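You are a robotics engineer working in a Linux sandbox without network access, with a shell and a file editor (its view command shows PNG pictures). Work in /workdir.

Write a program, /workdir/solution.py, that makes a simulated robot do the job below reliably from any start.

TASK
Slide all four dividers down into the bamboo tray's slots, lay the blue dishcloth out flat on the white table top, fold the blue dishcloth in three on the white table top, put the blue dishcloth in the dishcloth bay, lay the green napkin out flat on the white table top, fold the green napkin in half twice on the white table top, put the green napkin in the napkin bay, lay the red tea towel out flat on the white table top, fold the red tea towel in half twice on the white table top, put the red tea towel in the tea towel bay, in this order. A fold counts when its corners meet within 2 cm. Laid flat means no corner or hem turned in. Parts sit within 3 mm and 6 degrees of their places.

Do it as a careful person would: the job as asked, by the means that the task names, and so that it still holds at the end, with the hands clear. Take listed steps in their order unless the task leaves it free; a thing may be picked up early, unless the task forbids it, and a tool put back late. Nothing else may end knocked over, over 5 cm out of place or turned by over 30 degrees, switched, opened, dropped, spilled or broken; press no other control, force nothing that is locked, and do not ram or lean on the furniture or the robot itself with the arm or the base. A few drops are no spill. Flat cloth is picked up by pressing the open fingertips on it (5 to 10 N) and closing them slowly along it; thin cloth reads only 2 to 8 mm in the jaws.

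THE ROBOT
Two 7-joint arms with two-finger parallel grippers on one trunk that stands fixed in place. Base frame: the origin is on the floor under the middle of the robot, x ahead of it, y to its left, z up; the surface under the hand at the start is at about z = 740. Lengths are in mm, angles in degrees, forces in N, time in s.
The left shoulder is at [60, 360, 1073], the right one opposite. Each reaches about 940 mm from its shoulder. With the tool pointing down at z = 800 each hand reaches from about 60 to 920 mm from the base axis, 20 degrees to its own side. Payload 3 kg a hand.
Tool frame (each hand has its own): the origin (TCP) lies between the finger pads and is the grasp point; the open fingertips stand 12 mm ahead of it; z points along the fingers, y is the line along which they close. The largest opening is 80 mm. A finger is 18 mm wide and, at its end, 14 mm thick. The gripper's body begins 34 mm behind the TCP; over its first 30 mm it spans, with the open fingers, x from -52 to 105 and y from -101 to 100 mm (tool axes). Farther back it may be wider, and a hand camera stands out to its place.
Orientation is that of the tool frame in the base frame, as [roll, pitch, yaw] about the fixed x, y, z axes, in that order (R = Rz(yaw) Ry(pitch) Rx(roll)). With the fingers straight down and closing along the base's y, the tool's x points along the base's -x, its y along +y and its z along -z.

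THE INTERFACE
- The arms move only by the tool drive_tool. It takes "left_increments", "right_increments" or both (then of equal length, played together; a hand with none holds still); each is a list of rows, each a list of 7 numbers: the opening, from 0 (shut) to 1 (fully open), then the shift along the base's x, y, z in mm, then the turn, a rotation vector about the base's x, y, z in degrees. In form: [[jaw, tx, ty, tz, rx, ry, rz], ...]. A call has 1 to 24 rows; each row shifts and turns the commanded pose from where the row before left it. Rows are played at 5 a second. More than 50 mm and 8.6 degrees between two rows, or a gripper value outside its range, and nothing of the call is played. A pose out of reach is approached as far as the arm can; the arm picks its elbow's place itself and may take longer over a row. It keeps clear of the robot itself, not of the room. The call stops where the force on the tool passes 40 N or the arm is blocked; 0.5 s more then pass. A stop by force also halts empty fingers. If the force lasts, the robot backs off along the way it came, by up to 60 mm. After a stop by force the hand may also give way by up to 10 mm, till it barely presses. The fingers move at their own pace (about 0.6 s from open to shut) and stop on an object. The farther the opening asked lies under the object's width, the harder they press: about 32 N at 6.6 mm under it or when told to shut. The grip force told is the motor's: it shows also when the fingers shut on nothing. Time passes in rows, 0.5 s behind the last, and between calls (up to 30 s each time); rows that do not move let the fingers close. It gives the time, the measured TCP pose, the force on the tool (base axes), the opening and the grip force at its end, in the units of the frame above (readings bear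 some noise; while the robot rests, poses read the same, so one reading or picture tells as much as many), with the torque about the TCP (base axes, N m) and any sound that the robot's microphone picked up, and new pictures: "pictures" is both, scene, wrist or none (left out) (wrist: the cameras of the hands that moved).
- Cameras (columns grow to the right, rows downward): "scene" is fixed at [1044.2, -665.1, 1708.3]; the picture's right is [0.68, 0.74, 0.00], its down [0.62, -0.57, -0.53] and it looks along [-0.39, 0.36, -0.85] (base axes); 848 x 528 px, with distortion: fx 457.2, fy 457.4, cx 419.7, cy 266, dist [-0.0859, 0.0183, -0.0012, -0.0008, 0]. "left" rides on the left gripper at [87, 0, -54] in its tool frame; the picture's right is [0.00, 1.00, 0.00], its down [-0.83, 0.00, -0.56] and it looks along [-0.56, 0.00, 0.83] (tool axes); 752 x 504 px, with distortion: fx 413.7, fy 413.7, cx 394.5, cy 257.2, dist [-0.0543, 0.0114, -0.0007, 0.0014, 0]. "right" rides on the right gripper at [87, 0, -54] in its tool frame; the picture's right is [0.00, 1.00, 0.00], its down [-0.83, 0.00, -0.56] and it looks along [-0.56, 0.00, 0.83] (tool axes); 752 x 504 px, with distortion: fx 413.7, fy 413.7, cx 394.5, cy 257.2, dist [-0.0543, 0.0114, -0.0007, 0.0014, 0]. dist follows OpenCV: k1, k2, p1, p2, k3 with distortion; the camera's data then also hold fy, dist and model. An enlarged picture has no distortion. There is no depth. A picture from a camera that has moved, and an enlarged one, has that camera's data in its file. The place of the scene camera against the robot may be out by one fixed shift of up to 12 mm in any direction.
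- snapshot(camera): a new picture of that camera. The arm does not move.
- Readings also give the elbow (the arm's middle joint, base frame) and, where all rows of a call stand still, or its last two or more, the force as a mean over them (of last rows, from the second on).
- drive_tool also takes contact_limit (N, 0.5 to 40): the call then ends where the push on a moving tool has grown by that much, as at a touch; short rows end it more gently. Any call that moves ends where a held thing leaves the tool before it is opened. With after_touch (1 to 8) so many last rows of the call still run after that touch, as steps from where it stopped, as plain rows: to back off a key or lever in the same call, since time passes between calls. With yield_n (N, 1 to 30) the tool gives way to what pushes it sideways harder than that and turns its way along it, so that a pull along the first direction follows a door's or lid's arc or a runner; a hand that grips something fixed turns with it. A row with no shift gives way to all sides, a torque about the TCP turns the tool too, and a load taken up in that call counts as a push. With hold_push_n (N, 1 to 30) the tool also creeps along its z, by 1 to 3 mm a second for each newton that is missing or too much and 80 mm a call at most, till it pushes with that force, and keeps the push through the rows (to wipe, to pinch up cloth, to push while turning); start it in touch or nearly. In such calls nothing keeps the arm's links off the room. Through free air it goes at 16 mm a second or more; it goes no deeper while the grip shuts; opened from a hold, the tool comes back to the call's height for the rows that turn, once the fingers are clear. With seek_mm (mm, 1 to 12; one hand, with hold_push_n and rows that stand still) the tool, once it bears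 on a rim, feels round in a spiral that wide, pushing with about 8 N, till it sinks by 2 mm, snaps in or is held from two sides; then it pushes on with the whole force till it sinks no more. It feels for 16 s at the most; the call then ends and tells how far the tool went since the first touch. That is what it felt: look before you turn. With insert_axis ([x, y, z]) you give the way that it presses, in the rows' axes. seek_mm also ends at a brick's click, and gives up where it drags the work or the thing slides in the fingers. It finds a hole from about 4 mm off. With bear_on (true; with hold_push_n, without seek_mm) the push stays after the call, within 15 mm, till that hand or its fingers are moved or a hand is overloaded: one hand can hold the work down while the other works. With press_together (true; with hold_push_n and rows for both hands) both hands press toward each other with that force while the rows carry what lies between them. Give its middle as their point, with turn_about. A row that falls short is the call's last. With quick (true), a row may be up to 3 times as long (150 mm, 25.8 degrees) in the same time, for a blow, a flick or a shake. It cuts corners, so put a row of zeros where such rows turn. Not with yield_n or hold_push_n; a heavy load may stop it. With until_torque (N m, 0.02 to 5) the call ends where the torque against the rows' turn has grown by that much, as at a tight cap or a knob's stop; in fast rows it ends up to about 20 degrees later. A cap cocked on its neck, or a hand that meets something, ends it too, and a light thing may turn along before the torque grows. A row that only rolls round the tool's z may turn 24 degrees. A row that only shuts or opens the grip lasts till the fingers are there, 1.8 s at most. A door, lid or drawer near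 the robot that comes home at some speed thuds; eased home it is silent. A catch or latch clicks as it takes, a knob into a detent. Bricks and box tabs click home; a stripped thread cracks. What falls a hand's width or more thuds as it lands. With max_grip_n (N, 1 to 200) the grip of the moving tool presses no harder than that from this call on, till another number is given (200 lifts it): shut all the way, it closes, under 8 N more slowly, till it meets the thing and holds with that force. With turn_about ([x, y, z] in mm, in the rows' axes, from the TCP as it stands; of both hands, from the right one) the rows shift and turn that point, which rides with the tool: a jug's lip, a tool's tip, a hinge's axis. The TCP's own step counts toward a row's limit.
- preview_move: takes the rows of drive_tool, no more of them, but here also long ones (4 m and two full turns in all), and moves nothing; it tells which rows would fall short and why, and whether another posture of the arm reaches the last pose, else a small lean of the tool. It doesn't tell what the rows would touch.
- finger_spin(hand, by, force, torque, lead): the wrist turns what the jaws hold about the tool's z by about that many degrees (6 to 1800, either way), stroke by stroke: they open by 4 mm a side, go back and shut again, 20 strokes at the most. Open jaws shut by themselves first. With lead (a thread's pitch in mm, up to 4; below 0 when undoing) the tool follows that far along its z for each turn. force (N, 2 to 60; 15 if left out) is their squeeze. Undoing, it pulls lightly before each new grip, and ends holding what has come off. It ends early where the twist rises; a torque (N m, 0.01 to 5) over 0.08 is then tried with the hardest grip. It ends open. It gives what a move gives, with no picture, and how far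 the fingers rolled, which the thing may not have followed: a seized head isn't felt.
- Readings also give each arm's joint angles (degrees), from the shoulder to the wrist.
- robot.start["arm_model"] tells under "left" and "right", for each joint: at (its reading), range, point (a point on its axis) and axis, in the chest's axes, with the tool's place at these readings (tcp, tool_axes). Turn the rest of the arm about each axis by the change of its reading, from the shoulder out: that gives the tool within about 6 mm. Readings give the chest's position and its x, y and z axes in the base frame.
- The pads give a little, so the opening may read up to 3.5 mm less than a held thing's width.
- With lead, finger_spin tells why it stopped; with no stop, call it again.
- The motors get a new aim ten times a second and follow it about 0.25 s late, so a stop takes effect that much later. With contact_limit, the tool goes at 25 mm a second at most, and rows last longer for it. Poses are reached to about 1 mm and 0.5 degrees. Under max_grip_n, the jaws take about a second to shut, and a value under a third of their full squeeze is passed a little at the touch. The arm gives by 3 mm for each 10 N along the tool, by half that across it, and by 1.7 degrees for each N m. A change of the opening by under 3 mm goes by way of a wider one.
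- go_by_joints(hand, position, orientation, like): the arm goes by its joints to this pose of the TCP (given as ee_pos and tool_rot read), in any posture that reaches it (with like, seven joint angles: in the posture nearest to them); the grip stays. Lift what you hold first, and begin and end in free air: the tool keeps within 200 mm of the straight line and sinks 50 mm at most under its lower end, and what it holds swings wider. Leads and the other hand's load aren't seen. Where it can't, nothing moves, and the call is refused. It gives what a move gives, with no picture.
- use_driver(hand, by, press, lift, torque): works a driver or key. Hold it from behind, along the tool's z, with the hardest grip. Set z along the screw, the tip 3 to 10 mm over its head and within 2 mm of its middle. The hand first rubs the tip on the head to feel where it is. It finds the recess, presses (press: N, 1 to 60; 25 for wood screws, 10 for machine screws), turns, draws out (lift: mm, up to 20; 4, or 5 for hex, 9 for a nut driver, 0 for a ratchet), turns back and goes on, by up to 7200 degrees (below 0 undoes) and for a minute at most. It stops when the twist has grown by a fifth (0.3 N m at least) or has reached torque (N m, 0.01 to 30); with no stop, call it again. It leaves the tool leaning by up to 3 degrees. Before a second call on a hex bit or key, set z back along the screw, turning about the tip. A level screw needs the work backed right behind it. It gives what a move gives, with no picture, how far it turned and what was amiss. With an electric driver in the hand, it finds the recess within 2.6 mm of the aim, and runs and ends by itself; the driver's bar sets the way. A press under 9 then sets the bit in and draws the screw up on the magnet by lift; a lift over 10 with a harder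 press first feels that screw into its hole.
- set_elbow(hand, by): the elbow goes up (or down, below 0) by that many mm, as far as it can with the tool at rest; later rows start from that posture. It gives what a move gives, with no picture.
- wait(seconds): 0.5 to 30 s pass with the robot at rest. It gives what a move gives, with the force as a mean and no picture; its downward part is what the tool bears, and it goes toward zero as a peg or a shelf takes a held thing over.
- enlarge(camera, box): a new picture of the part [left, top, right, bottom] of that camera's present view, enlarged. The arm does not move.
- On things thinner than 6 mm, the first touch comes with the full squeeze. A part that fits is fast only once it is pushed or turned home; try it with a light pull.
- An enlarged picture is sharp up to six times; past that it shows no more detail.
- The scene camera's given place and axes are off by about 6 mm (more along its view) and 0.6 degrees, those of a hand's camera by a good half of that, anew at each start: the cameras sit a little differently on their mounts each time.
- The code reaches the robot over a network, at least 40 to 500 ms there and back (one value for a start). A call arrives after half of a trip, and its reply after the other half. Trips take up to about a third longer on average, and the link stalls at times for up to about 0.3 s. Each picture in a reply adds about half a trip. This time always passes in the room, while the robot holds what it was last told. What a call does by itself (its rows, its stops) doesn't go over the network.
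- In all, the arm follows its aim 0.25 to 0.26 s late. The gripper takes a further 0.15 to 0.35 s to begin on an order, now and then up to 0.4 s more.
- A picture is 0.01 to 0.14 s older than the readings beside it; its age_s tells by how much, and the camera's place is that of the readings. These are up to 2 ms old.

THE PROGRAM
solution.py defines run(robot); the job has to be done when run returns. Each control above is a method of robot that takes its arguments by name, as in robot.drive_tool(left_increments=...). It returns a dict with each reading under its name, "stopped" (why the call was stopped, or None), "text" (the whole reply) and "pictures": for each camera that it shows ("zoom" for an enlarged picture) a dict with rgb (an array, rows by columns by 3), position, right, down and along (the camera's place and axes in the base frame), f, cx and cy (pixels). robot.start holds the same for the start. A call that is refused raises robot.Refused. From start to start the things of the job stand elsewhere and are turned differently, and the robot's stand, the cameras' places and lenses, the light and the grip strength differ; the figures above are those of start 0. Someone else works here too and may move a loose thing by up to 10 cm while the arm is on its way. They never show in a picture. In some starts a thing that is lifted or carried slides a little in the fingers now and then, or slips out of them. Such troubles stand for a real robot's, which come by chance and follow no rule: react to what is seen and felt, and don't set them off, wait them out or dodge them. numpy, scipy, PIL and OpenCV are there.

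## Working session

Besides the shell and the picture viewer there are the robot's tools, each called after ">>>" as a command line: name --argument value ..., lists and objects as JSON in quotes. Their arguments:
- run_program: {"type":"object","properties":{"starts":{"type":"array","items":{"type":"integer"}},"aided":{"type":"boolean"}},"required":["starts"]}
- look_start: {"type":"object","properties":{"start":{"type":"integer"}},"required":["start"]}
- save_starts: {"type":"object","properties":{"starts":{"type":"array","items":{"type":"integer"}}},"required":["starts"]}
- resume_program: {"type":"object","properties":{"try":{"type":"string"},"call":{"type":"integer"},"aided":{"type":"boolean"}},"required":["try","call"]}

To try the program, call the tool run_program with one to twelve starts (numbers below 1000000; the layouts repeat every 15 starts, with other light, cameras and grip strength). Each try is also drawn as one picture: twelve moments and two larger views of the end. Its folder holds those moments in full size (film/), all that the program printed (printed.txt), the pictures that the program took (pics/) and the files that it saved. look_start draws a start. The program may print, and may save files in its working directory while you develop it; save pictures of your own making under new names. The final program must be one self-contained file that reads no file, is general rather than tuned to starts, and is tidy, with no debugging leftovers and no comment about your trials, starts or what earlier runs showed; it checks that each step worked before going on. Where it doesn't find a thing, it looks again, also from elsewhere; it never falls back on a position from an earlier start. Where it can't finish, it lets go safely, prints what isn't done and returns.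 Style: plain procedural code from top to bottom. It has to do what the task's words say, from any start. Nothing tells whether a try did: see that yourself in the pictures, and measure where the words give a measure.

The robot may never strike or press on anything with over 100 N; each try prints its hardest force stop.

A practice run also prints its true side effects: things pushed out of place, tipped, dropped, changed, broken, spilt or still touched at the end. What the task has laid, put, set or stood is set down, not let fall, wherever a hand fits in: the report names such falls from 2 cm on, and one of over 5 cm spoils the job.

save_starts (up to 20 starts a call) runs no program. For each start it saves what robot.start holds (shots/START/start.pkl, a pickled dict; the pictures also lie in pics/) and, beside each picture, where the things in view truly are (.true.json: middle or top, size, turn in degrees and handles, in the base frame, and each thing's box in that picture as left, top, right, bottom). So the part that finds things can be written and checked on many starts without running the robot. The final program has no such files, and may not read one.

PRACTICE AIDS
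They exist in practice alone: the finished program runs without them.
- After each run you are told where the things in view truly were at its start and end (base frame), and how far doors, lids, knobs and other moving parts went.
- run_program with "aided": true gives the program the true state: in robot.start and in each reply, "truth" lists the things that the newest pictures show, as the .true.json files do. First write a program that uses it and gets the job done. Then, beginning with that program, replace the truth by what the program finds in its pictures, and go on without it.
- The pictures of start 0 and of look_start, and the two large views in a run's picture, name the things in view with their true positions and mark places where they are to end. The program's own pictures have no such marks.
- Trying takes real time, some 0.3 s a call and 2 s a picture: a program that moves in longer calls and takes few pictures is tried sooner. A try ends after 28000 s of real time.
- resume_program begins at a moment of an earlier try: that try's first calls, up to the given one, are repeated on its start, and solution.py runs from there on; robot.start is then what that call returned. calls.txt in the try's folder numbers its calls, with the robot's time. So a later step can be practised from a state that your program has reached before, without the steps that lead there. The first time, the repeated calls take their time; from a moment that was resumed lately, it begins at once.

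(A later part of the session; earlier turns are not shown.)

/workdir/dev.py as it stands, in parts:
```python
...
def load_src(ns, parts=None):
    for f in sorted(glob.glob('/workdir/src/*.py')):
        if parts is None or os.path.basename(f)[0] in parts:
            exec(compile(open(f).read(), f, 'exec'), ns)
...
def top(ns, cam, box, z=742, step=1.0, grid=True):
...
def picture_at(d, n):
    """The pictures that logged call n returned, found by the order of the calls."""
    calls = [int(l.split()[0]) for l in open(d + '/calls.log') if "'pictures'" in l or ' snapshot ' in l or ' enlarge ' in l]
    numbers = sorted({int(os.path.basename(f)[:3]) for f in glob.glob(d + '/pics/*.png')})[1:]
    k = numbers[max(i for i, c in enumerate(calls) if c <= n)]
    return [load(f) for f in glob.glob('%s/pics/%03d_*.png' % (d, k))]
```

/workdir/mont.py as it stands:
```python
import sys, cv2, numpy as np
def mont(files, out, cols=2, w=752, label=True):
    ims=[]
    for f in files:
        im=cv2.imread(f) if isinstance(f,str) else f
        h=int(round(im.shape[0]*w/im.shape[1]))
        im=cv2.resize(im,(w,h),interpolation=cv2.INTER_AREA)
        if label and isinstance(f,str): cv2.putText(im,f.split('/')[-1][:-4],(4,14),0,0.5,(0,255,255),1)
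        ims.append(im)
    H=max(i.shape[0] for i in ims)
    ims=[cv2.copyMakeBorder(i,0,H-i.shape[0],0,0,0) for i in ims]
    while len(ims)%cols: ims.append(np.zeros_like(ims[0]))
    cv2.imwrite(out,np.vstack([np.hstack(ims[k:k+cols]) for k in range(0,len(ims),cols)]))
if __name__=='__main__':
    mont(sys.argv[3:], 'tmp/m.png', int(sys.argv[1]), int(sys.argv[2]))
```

```bash
cd /workdir; cat tmp/ag.py; cat src/b_camera.py
```

```text
import sys,glob,re,cv2,numpy as np
ims=[]
for d in sorted(glob.glob('runs/%s_start*'%sys.argv[1])):
    L=open(d+'/notes.txt').read().split('\n')
    cloth=''
    for i,l in enumerate(L):
        if 'CLOTH' in l: cloth=l
        m=re.search(r'shot (\d+) (again|take \d+ (0.[89]|1\.))',l)
        if m and sys.argv[2] in cloth:
            im=cv2.resize(cv2.imread(d+'/r%02d.png'%int(m.group(1))),(400,400),interpolation=cv2.INTER_AREA)
            ims.append(im)
o=int(sys.argv[3]) if len(sys.argv)>3 else 0
ims=ims[o:o+16]
while len(ims)%4: ims.append(ims[0]*0)
cv2.imwrite('tmp/m.png',np.vstack([np.hstack(ims[i:i+4]) for i in range(0,len(ims),4)]))


# ---------------------------------------------------------------- cameras

def project(cam, points):
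    """Pixel coordinates of points of the base frame."""
    d = np.asarray(points, float) - cam["position"]
    depth = np.maximum(d @ cam["along"], 1.0)
    x, y = np.clip(d @ cam["right"] / depth, -1.4, 1.4), np.clip(d @ cam["down"] / depth, -1.4, 1.4)
    if cam.get("dist") is not None:
        k1, k2, p1, p2, k3 = cam["dist"]
        r2 = x * x + y * y
        gain = 1 + r2 * (k1 + r2 * (k2 + r2 * k3))
        x, y = (x * gain + 2 * p1 * x * y + p2 * (r2 + 2 * x * x),
                y * gain + p1 * (r2 + 2 * y * y) + 2 * p2 * x * y)
    return np.stack([cam["f"] * x + cam["cx"], cam.get("fy", cam["f"]) * y + cam["cy"]], -1)


def sample(image, pixels, outside=0):
    """Values of a picture at an array of pixel coordinates."""
    pixels = np.asarray(pixels, np.float32)
    grid = pixels.reshape(-1, pixels.shape[-2], 2)
    values = cv2.remap(image, grid, None, cv2.INTER_LINEAR, borderValue=(outside,) * 3)
    return values.reshape(pixels.shape[:-1] + image.shape[2:])


def plane_grid(box, z, step=1.0):
    """Points of a level plane; rows run along x and columns along y."""
    xs, ys = np.meshgrid(np.arange(box[0], box[1], step), np.arange(box[2], box[3], step), indexing="ij")
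    return np.stack([xs, ys, np.full_like(xs, z, dtype=float)], -1)


def remounted(cam, mount):
    """The camera shifted and turned in its own axes by three lengths and three angles."""
    axes = np.column_stack([cam["right"], cam["down"], cam["along"]])
    turned = axes @ Rotation.from_rotvec(mount[3:], degrees=True).as_matrix()
    return {**cam, "position": cam["position"] + axes @ mount[:3],
            "right": turned[:, 0], "down": turned[:, 1], "along": turned[:, 2]}


def finger_mask(cam, gap):
    """The pixels of a hand's camera that its own fingers may cover."""
    c, s = math.cos(math.radians(CAMERA_PITCH)), math.sin(math.radians(CAMERA_PITCH))
    own = {**cam, "position": CAMERA_IN_TOOL, "right": np.array([0.0, 1.0, 0.0]),
           "down": np.array([-c, 0.0, -s]), "along": np.array([-s, 0.0, c])}
    mask = np.zeros(cam["rgb"].shape[:2], np.uint8)
    for side in (-1, 1):
        corners = [(x, side * (gap / 2 + y), z) for x in (-12, 12)
                   for y, z in ((-4, 14), (17, 14), (-4, -10), (18, -3), (4, -30), (38, -30))]
        cv2.fillConvexPoly(mask, cv2.convexHull(np.int32(project(own, corners))), 1)
    return mask > 0


def make_view(camera, cam, valid):
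    """A picture with the table's colour taken as white; valid marks the pixels that can be trusted."""
    rgb = cam["rgb"].astype(np.float32) + 4
    spread = np.log(rgb.max(2) / rgb.min(2))
    light = rgb.mean(2)
    bright = valid & (light > 0.6 * np.percentile(light[valid], 90)) & (rgb.max(2) < 250)
    pale = bright & (spread < np.clip(np.percentile(np.r_[spread[bright], 0], 15) + 0.1, 0.33, 0.55))
    if pale.sum() > 2000:
        state["white"][camera] = np.median(rgb[pale], 0)
    colour = (rgb / state["white"].get(camera, np.percentile(light, 90))).astype(np.float32)
    # An overexposed channel is at least as bright as the others, and red outshines green on anything yellowish.
    least = np.repeat(colour.max(2, keepdims=True), 3, 2)
    least[..., 0] = np.maximum(least[..., 0], colour[..., 1] * (colour[..., 1] / colour[..., 2]) ** 0.6)
    colour = np.where(rgb > 252, least, colour)
    logs = np.log(cv2.GaussianBlur(colour, (0, 0), 0.7))
    return {**cam, "colour": colour, "logs": logs, "valid": valid.astype(np.float32)}


def view_of(hand):
    """The newest picture of a hand's camera, ready for measuring."""
    picture = state["reply"]["pictures"].get(hand) or state["robot"].snapshot(camera=hand)["pictures"][hand]
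    cam = remounted(picture, state["mount"][hand])
    return make_view(hand, cam, ~finger_mask(cam, opening(hand)))


def scene_view(corners):
    """A new picture of the scene camera, ready for measuring the part of the table within these corners."""
    cam = state["robot"].snapshot(camera="scene")["pictures"]["scene"]
    within = cv2.fillConvexPoly(np.zeros(cam["rgb"].shape[:2], np.uint8), np.int32(project(cam, corners)), 1)
    return make_view("scene", cam, within > 0)


def look(hand, target, height, yaw, *others, tilts=(0, 12, 24, 34)):
    """Bring a hand's camera over the target and take a picture; others are waypoints of the other hand."""
    go(both(way(hand, *viewpoint(hand, target, height, yaw, tilts), 80, speed=450), *others), pictures="wrist")
    return view_of(hand)


def seen(view, points):
    return sample(view["valid"], project(view, points)) > 0.99


def hue_and_depth(logs):
    """The hue (0 is red, 45 orange, 90 yellow) and the depth of a colour, whatever the light on it."""
    red, yellow = logs[..., 0] - logs[..., 1], logs[..., 1] - logs[..., 2]
    return np.degrees(np.arctan2(yellow, red)), np.hypot(red, yellow)


def is_bamboo(logs):
    hue, depth = hue_and_depth(logs)
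    return (hue > 47) & (hue < 80) & (depth > 0.3)


def is_walnut(logs, yellowest=44):
    hue, depth = hue_and_depth(logs)
    return (hue > 8) & (hue < yellowest) & (depth > 0.17)


def is_table(logs):
    return (np.ptp(logs, axis=-1) < 0.22) & (logs.mean(-1) > -1.1)


def table_map(views, box, z, step, test):
    """Per point of a level plane, the share of the pictures showing it in which it passes the test; nan if none does."""
    grid = plane_grid(box, z, step)
    votes, count = 0.0, 0.0
    for view in views:
        pixels = project(view, grid)
        shown = sample(view["valid"], pixels) > 0.99
        votes, count = votes + shown * test(sample(view["logs"], pixels)), count + shown
    return np.where(count > 0, votes / np.maximum(count, 1), np.nan)
```

```bash
cd /workdir; cat > tmp/cw.py <<'E'
import sys; sys.path.insert(0,'/workdir')
import dev,cv2,numpy as np,glob
ns={}; dev.load_src(ns)
rows=[]
for s,n in ((181,33),(183,33),(189,33),(185,37)):
    d='runs/039_start%d'%s
    ims=[]
    for k in (n-9,n):
        cam=max(dev.picture_at(d,k),key=lambda c:c['position'][0])
        ims.append(cv2.resize(dev.top(ns,cam,(440,1100,-150,600),742,1.5),(400,352)))
    for f in sorted(glob.glob(d+'/film/*.png'))[4:8:2]:
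        ims.append(cv2.resize(cv2.imread(f),(500,352)))
    rows.append(np.hstack(ims))
cv2.imwrite('tmp/m.png',np.vstack(rows))
E
python3 tmp/cw.py; sed -n '28,33p' runs/039_start183/calls.log | cut -c1-300
```

```text
28 real 147 sim 88.3 drive_tool rows 3 {'hold_push_n': 7} | l [790.3, 196.9, 756.5] [-179.9, -0.4, -12.2] f [-0.67, -0.04, 6.99] w 6.9 j [21, 62, -12, 70, 14, 49, -186]
29 real 175 sim 92.6 drive_tool rows 18 {} | l [669.0, 481.7, 782.5] [-179.8, 0.0, -12.3] f [0.1, -0.1, 0.8] w 4.6 j [-12, 38, 0, 110, -1, 32, -203]
30 real 182 sim 93.6 drive_tool rows 1 {} | l [669.7, 481.6, 775.4] [-179.8, 0.0, -12.3] f [0.4, -0.4, 1.6] w 4.6 j [-14, 39, 2, 110, -3, 31, -202]
31 real 194 sim 95.1 drive_tool rows 1 {} | l [668.9, 481.9, 774.6] [-179.8, 0.0, -12.3] f [0.0, 0.03, 1.0] w 60.1 j [-14, 39, 2, 110, -3, 31, -202] | r [420.4, -469.7, 1049.1] [-179.9, -0.2, 179.9] f [-0.01, -0.03, 0.02] w 59.7 j [11, -32, -26, 150, -16, 60, -4]
32 real 201 sim 96.5 drive_tool rows 2 {} | l [669.4, 482.4, 844.2] [-179.8, 0.0, -12.3] f [-0.4, 0.6, -0.1] w 60.1 j [-17, 31, 6, 111, -5, 38, -200] | r [420.4, -467.8, 1119.8] [-179.9, -0.1, 179.9] f [0.0, -0.7, 0.0] w 59.7 j [11, -36, -23, 143, -14, 71, -4]
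33 real 207 sim 98.8 drive_tool rows 4 {'pictures': 'wrist', 'quick': True} | l [554.5, 481.1, 1125.4] [-179.9, -34.4, -0.1] f [-0.4, -0.4, 0.4] w 80.1 j [-8, -22, -6, 146, 14, 23, -206] | r [420.0, -470.5, 1050.3] [-179.9, -0.2, 179.9] f [0.1, 0.1, 0.1] w 59.7 j [10, -32, -26, 150, -16, 60, -4]
```

View /workdir/tmp/m.png

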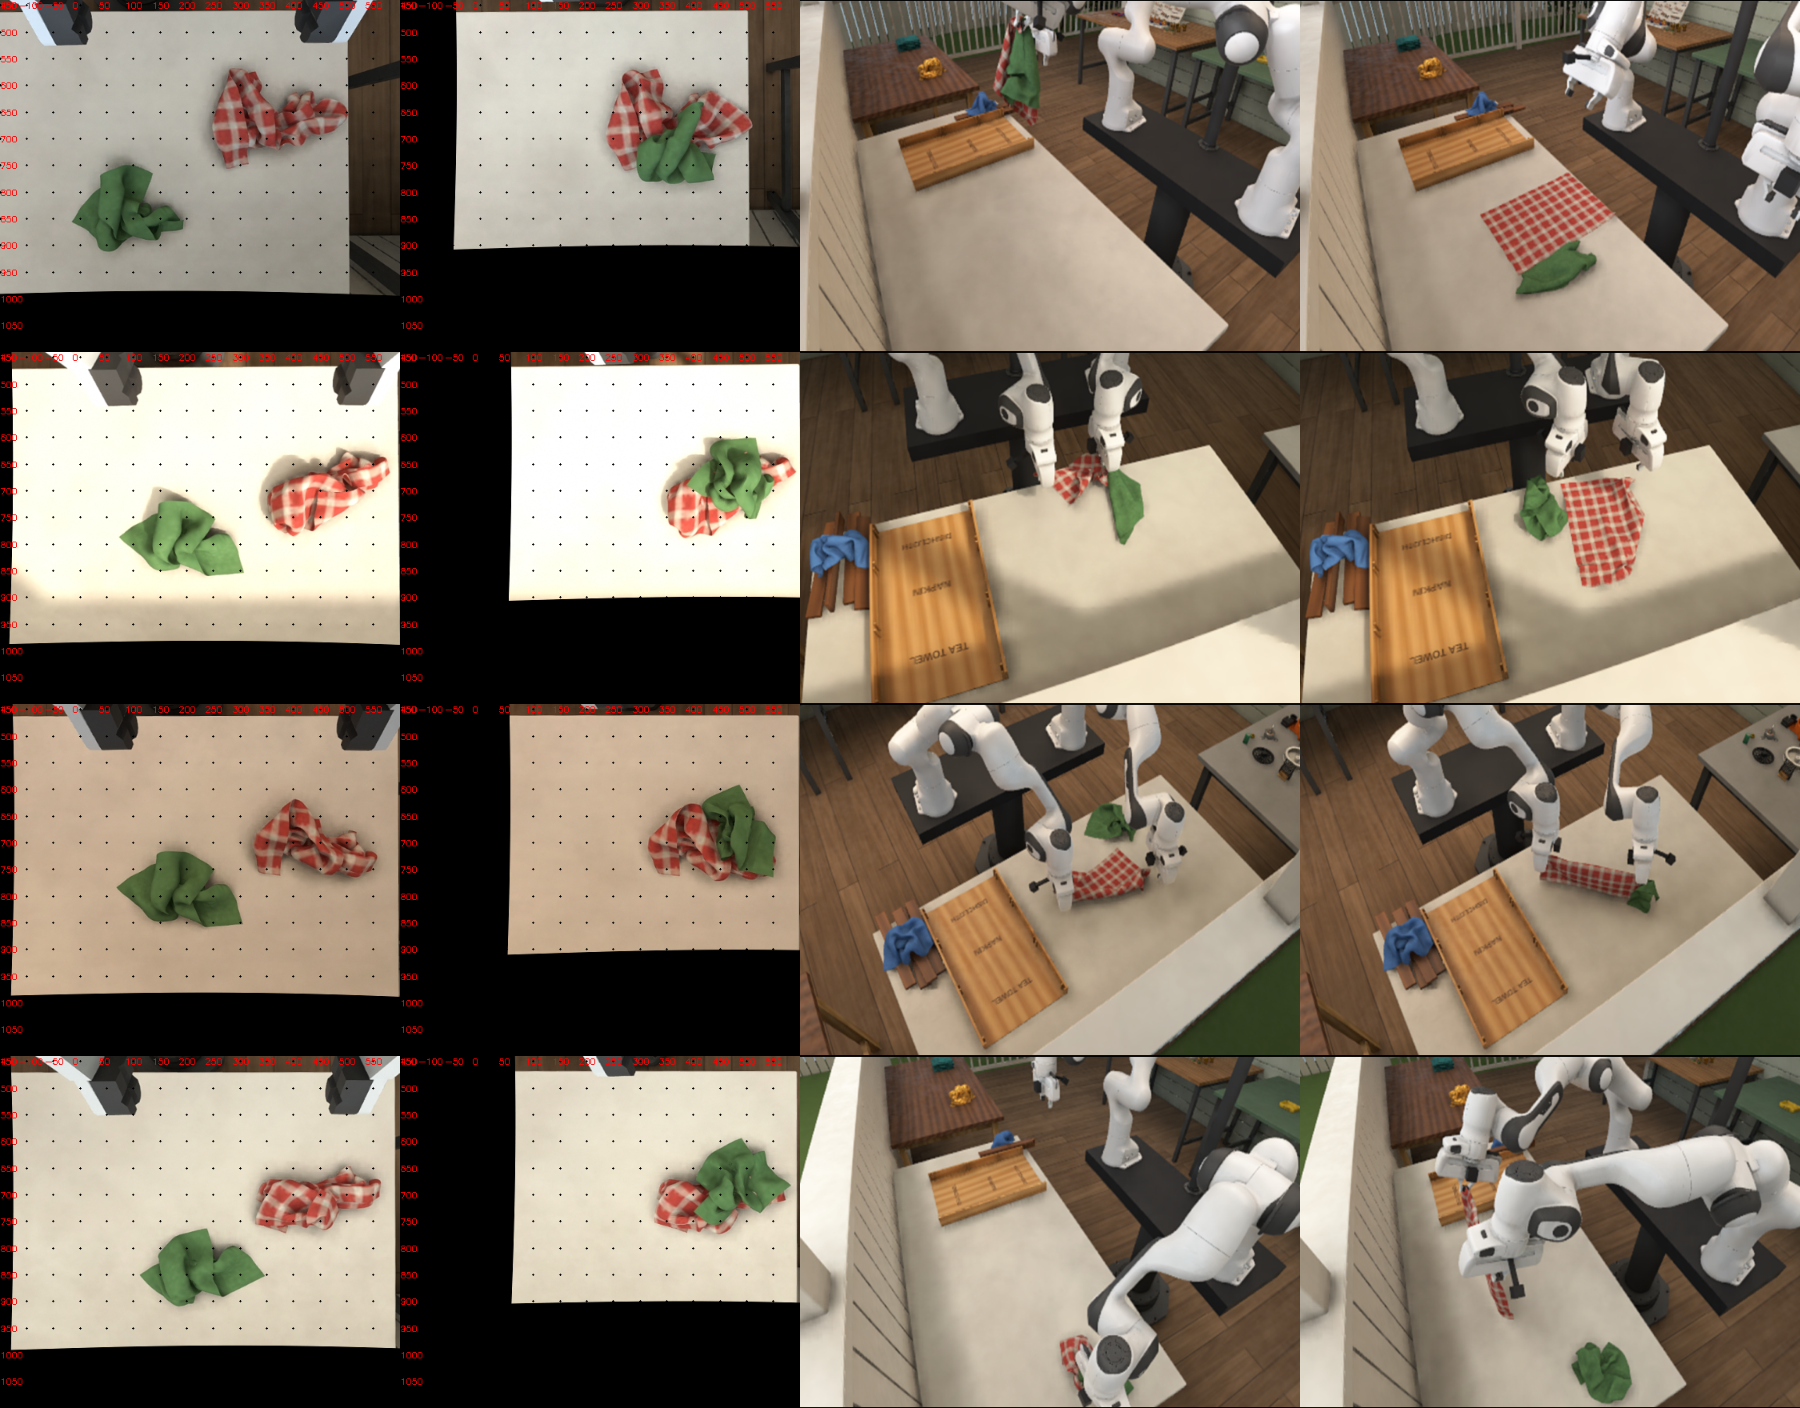

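```bash
cd /workdir; sed -n '/shot 10 /,$p' runs/039_start190/notes.txt | cut -c1-150 | grep -v "^.* pinch"; python3 mont.py 5 360 runs/039_start190/r1[1-9].png runs/039_start190/r20.png runs/039_start182/r1[2-8].png runs/039_start180/r1[1-3].png
```

```text
[122 306] shot 10 folded once > folded area 16218 at [687.2  42.7] [126.6 125.2 130.6 127.5] [2.4 3.8]
[124 309] shot 11 take 0 0.26 area 16132 at [686.3  42.7] [126.4 125.  130.2 127. ] [2.  3.8]
[129 322] held {'right': [2.3, 0]}
[133 336] shot 12 partner False area 22852 at [687.3 -20.7] [138.2 215.9 138.7 176.5] [18.7 39.5]
[138 346] held {'left': [3.0, 0]}
[141 351] stretched 205 230 [2.7, 1.8] stopped in row 6 (right hand): the force on the tool changed by as muc
[144 357] covered 0.01 True
[152 379] shot 13 partner True area 22244 at [677.1 116.8] [109.8 233.5 112.8 220.4] [18.3 19.1]
[157 393] held {'right': [2.5, 0]}
[160 399] stretched 203 229 [2.8, 2.5] stopped in row 6 (left hand): the force on the tool changed by as much
[163 405] covered 0.02 True
[171 427] shot 14 partner False area 20082 at [674.8 -14. ] [121.1 227.1 121.1 227.1] [48.4 69.4]
[176 443] held {'left': [2.3, 0]}
[179 449] stretched 217 247 [2.3, 2.3] stopped in row 7 (right hand): the force on the tool changed by as muc
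[186 468] shot 15 partner True area 21864 at [685.  100.4] [121.9 209.6 131.6 215.5] [16.8 17.7]
[191 483] held {'right': [2.8, 0]}
[194 488] stretched 223 246 [2.3, 2.8] stopped in row 6 (left hand): the force on the tool changed by as much
[201 507] shot 16 partner False area 17672 at [683.4 -18.5] [ 95.5 192.1 129.9 193.4] [13.1 15.2]
[207 523] held {'left': [2.8, 0]}
[210 528] stretched 210 234 [3.1, 2.8] stopped in row 6 (right hand): the force on the tool changed by as muc
[213 534] covered 0.0 True
[221 557] shot 17 partner True area 16137 at [674.2 111.2] [ 57.4 192.1 132.6 284.8] [14.7 30.3]
[226 568] held {'right': [3.0, 0]}
[229 574] stretched 213 239 [3.1, 3.0] stopped in row 6 (left hand): the force on the tool changed by as much
[232 580] covered 0.0 True
[240 603] shot 18 partner False area 19319 at [695.3 -25.5] [147.3 169.5 151.8 175.2] [12.4 22.3]
[247 614] held {'left': [2.8, 0]}
[250 620] stretched 197 230 [2.8, 3.0] stopped in row 7 (left hand): the force on the tool changed by as much
[253 626] covered 0.0 True
[261 647] shot 19 partner True area 19765 at [693.6 125.1] [106.9 206.6  97.7 219. ] [19.8 11.3]
[266 657] held {'right': [3.6, 0]}
[269 663] stretched 195 214 [2.8, 3.6] stopped in row 5 (left hand): the force on the tool changed by as much
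[272 669] covered 0.0 True
[279 683] shot 20 take 1 0.22 area 13697 at [665.5 -22.4] [121.  137.1 145.4  82.2] [22.6 22.3]
[279 683] CAPPED
```

View /workdir/tmp/m.png

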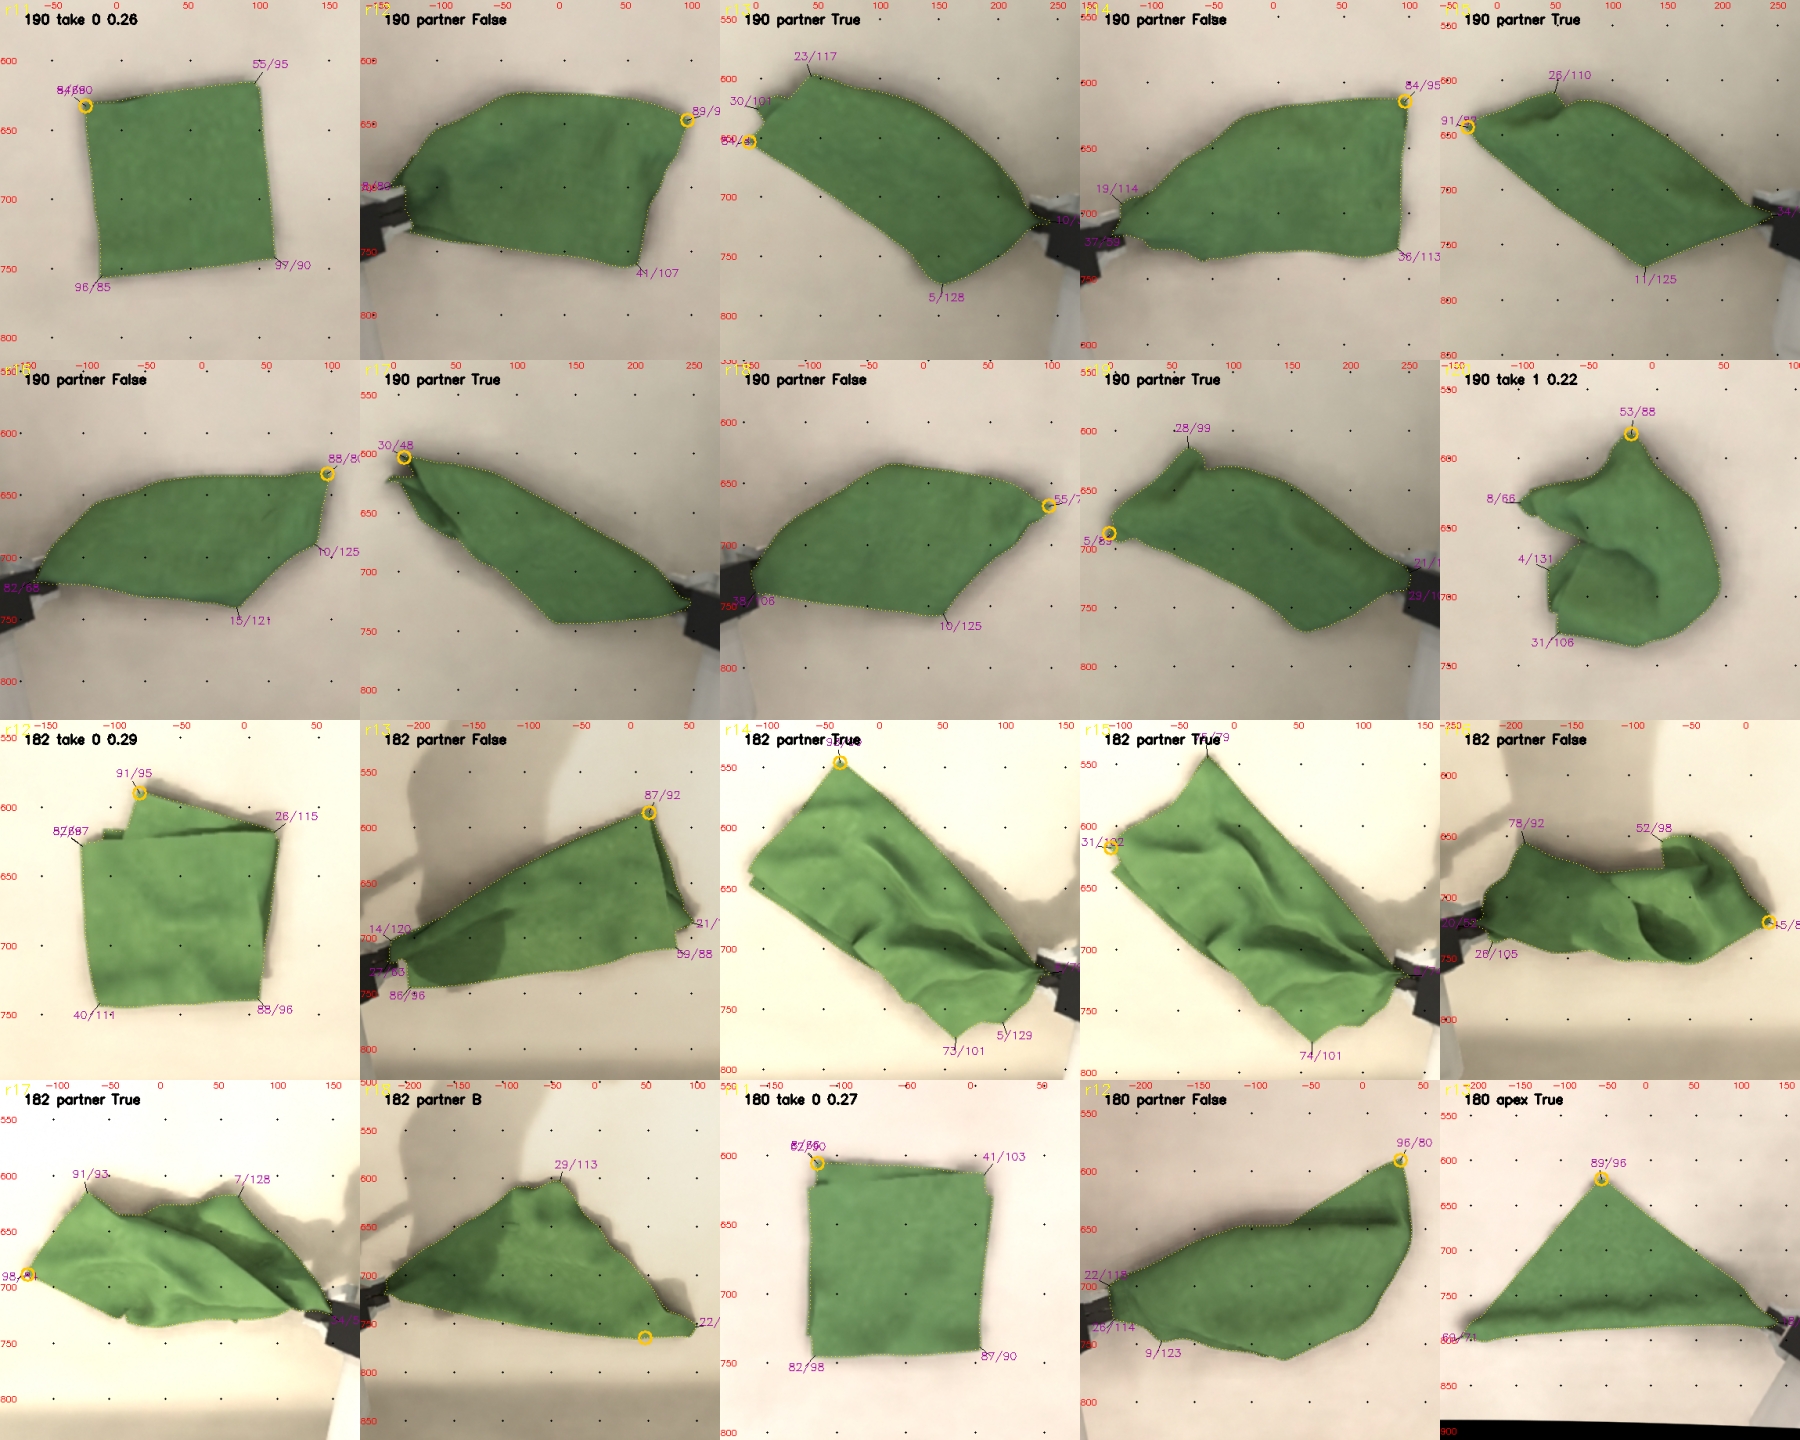

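```bash
cd /workdir; grep -E "shot [0-9]+ (again|take)" runs/039_start188/notes.txt runs/039_start186/notes.txt | cut -c1-170; python3 tmp/ag.py 039 green 4
```

```text
runs/039_start188/notes.txt:[26 77] shot 1 take 0 0.32 area 19950 at [790.7  99.2] [181.8 291.5  88.3 123.2] [27.7 60.8]
runs/039_start188/notes.txt:[60 154] shot 4 again 0.99 area 61832 at [614.8 -68.4] [250.5 247.2 250.5 249.7] [12.9 18.3]
runs/039_start188/notes.txt:[80 196] shot 6 again 1.02 area 63534 at [615.1 -53.2] [253.6 250.1 253.1 254.2] [12.8 18.8]
runs/039_start188/notes.txt:[100 247] shot 8 take 1 1.02 area 63623 at [616.1 -32.7] [254.3 254.2 251.4 252.8] [14.2 20.9]
runs/039_start188/notes.txt:[146 361] shot 12 again 0.97 area 60878 at [616. -35.] [249.4 243.8 248.8 247.4] [13.2 19.2]
runs/039_start188/notes.txt:[167 413] shot 14 again 1.02 area 63860 at [616.7 -46. ] [256.  252.7 250.7 253.8] [12.7 17.8]
runs/039_start188/notes.txt:[187 458] shot 16 take 2 1.02 area 63867 at [616.2 -31.1] [253.5 254.6 253.5 253.6] [14.8 21.5]
runs/039_start188/notes.txt:[208 512] shot 18 again 1.03 area 64085 at [617.3 -49.6] [253.4 257.9 255.  250.7] [15.8 23.6]
runs/039_start188/notes.txt:[228 560] shot 20 again 1.03 area 64558 at [614.7 -54.5] [256.  254.7 253.4 255.8] [14.7 21.9]
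runs/039_start188/notes.txt:[249 605] shot 22 take 3 1.01 area 63293 at [615.3 -57.2] [254.  252.8 251.  252.2] [14.  20.5]
runs/039_start186/notes.txt:[25 83] shot 1 take 0 0.32 area 19903 at [786.3 192.9] [176.9 292.9 112.2 106. ] [37. 60.]
runs/039_start186/notes.txt:[78 220] shot 6 again 0.88 area 55089 at [615.9  27.2] [248.5 244.2 251.4 201.4] [14.6 14.4]
runs/039_start186/notes.txt:[100 277] shot 8 again 1.00 area 62497 at [618.7  81.4] [249.1 250.3 250.2 252. ] [ 9.3 12.9]
runs/039_start186/notes.txt:[121 333] shot 10 take 1 1.01 area 62827 at [617.7  26.2] [250.2 255.2 248.4 250.4] [6.1 9.8]
runs/039_start186/notes.txt:[183 480] shot 16 take 0 0.28 area 17560 at [682.   45.5] [155.8 118.7 120.4 156.8] [25.2 34.4]
runs/039_start186/notes.txt:[226 588] shot 20 take 1 0.90 area 56176 at [617.8  75.3] [244.9 241.  250.5 220.1] [23.7 32.2]
```

View /workdir/tmp/m.png

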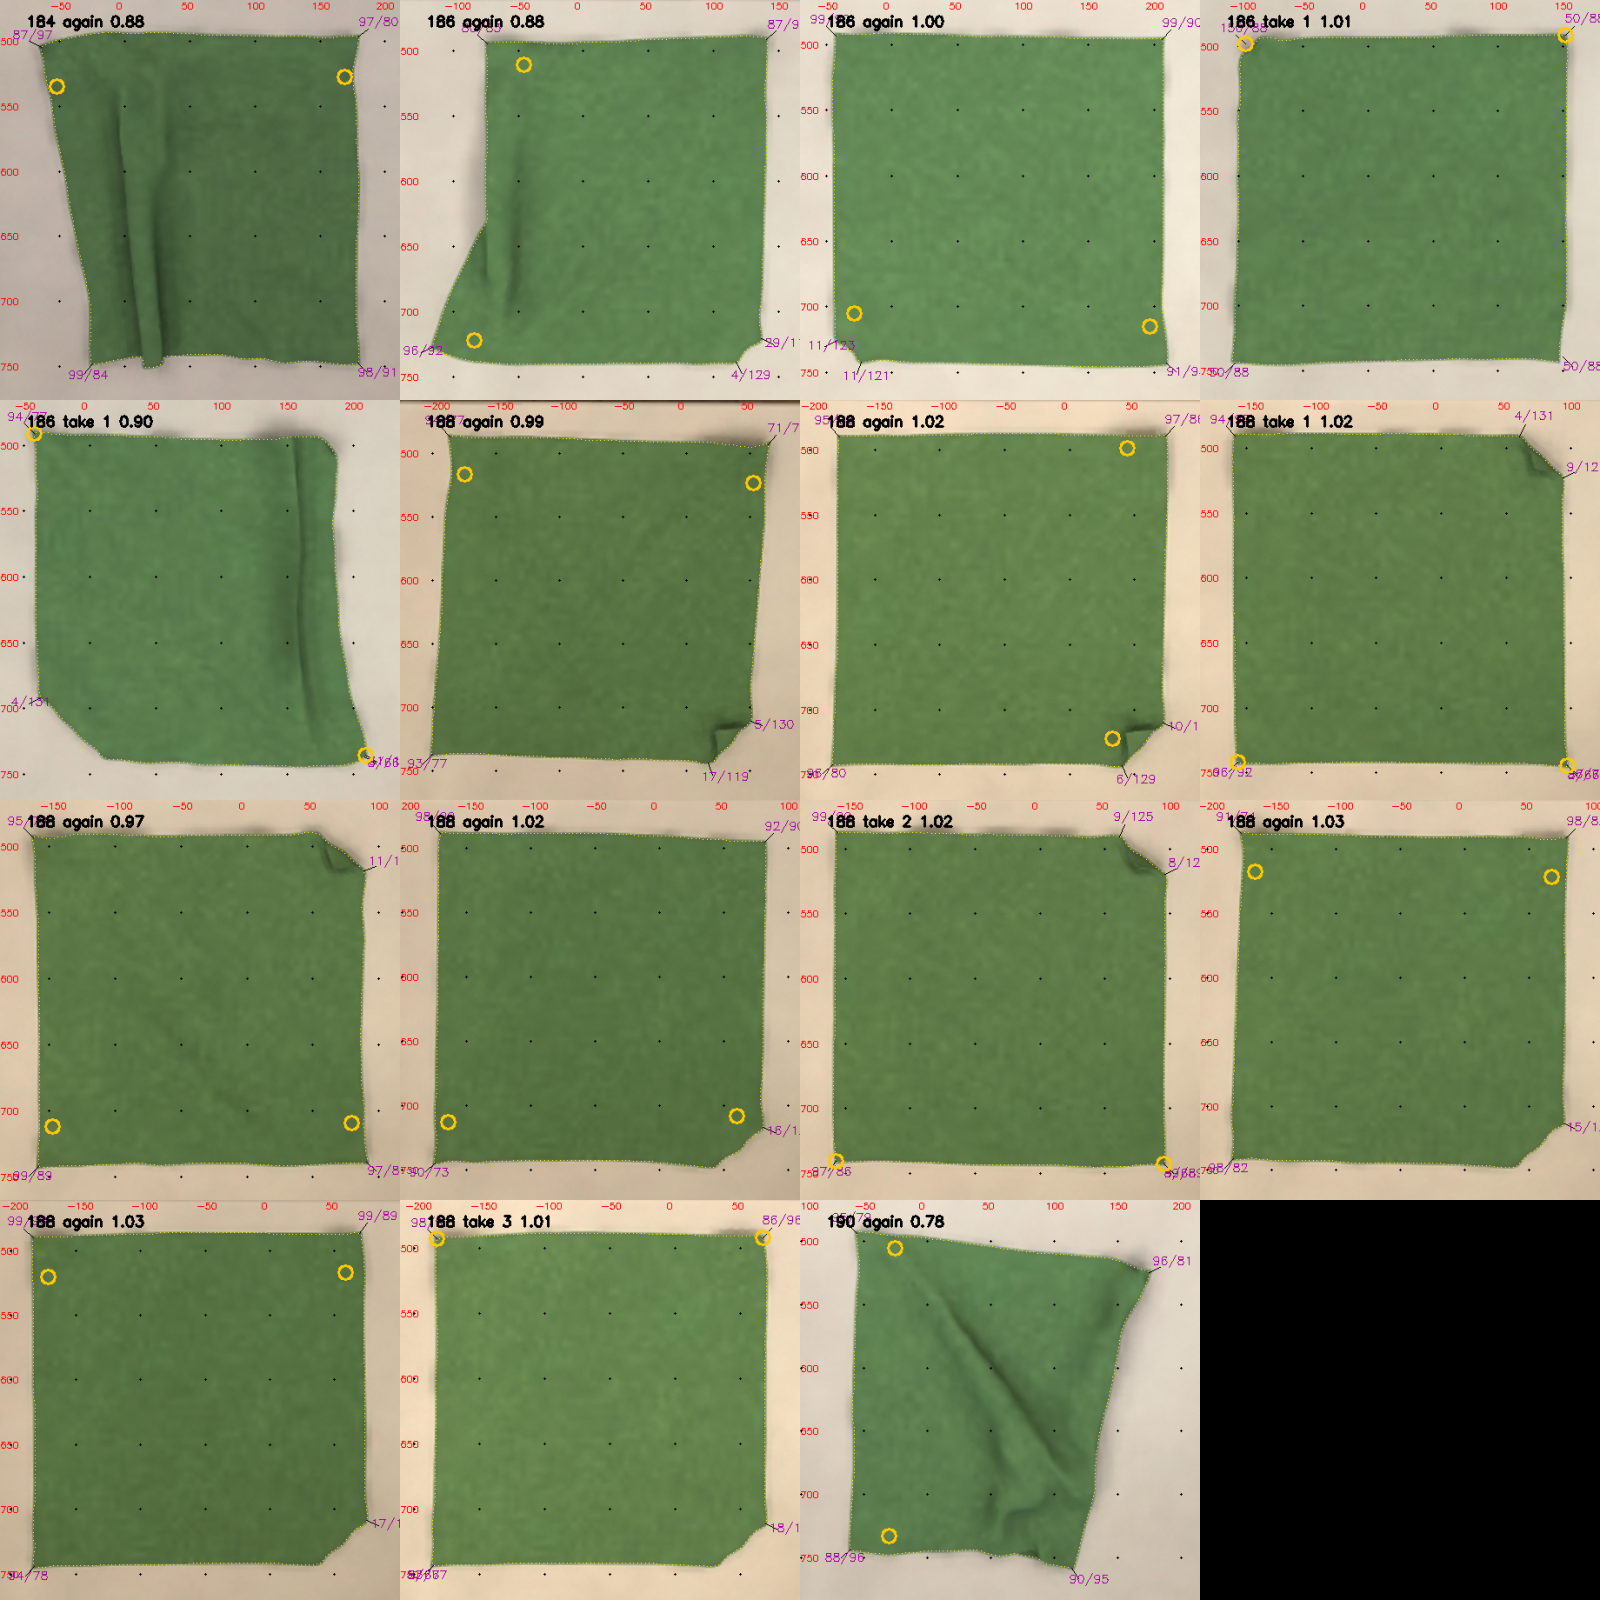

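```bash
cd /workdir; cat > tmp/off.py <<'E'
"""Rectified close-ups of the open end of each second fold, with a 10 mm grid."""
import sys; sys.path.insert(0,'/workdir')
import dev,cv2,numpy as np,glob,re
ns={}; dev.load_src(ns)
ims=[]
for d in sorted(glob.glob('runs/%s_start*'%sys.argv[1])):
    for l in open(d+'/notes.txt'):
        m=re.match(r'\[(\d+) \d+\] shot (\d+) folded once > (folded|crumpled) area \d+ at \[(.*?)\] \[(.*?)\]',l)
        if not m: continue
        c=np.array(m[4].split(),float); s=np.array(m[5].split(),float)
        try: cam=dev.picture_at(d,int(m[1])+1)[0]
        except Exception as e: print(e); continue
        x=c[0]-s[[0,2]].mean()/2
        box=(x-25,x+45,c[1]-95,c[1]+95); k=0.32
        im=dev.top(ns,cam,box,745,k,False)
        im=np.uint8(np.clip(im*(200/np.percentile(im,90)),0,255))
        for i in range(0,71,10):
            for j in range(0,191,10): cv2.circle(im,(int(j/k),int(i/k)),1,(255,0,0),-1)
        cv2.putText(im,'%s %s %s'%(d[-3:],m[3],s.round().astype(int)),(5,18),0,0.6,(0,0,0),2)
        ims.append(im[:218,:592])
while len(ims)%3: ims.append(ims[0]*0)
cv2.imwrite('tmp/m.png',np.vstack([np.hstack(ims[i:i+3]) for i in range(0,len(ims),3)]))
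E
python3 tmp/off.py 039
```

```text
(no output)
```

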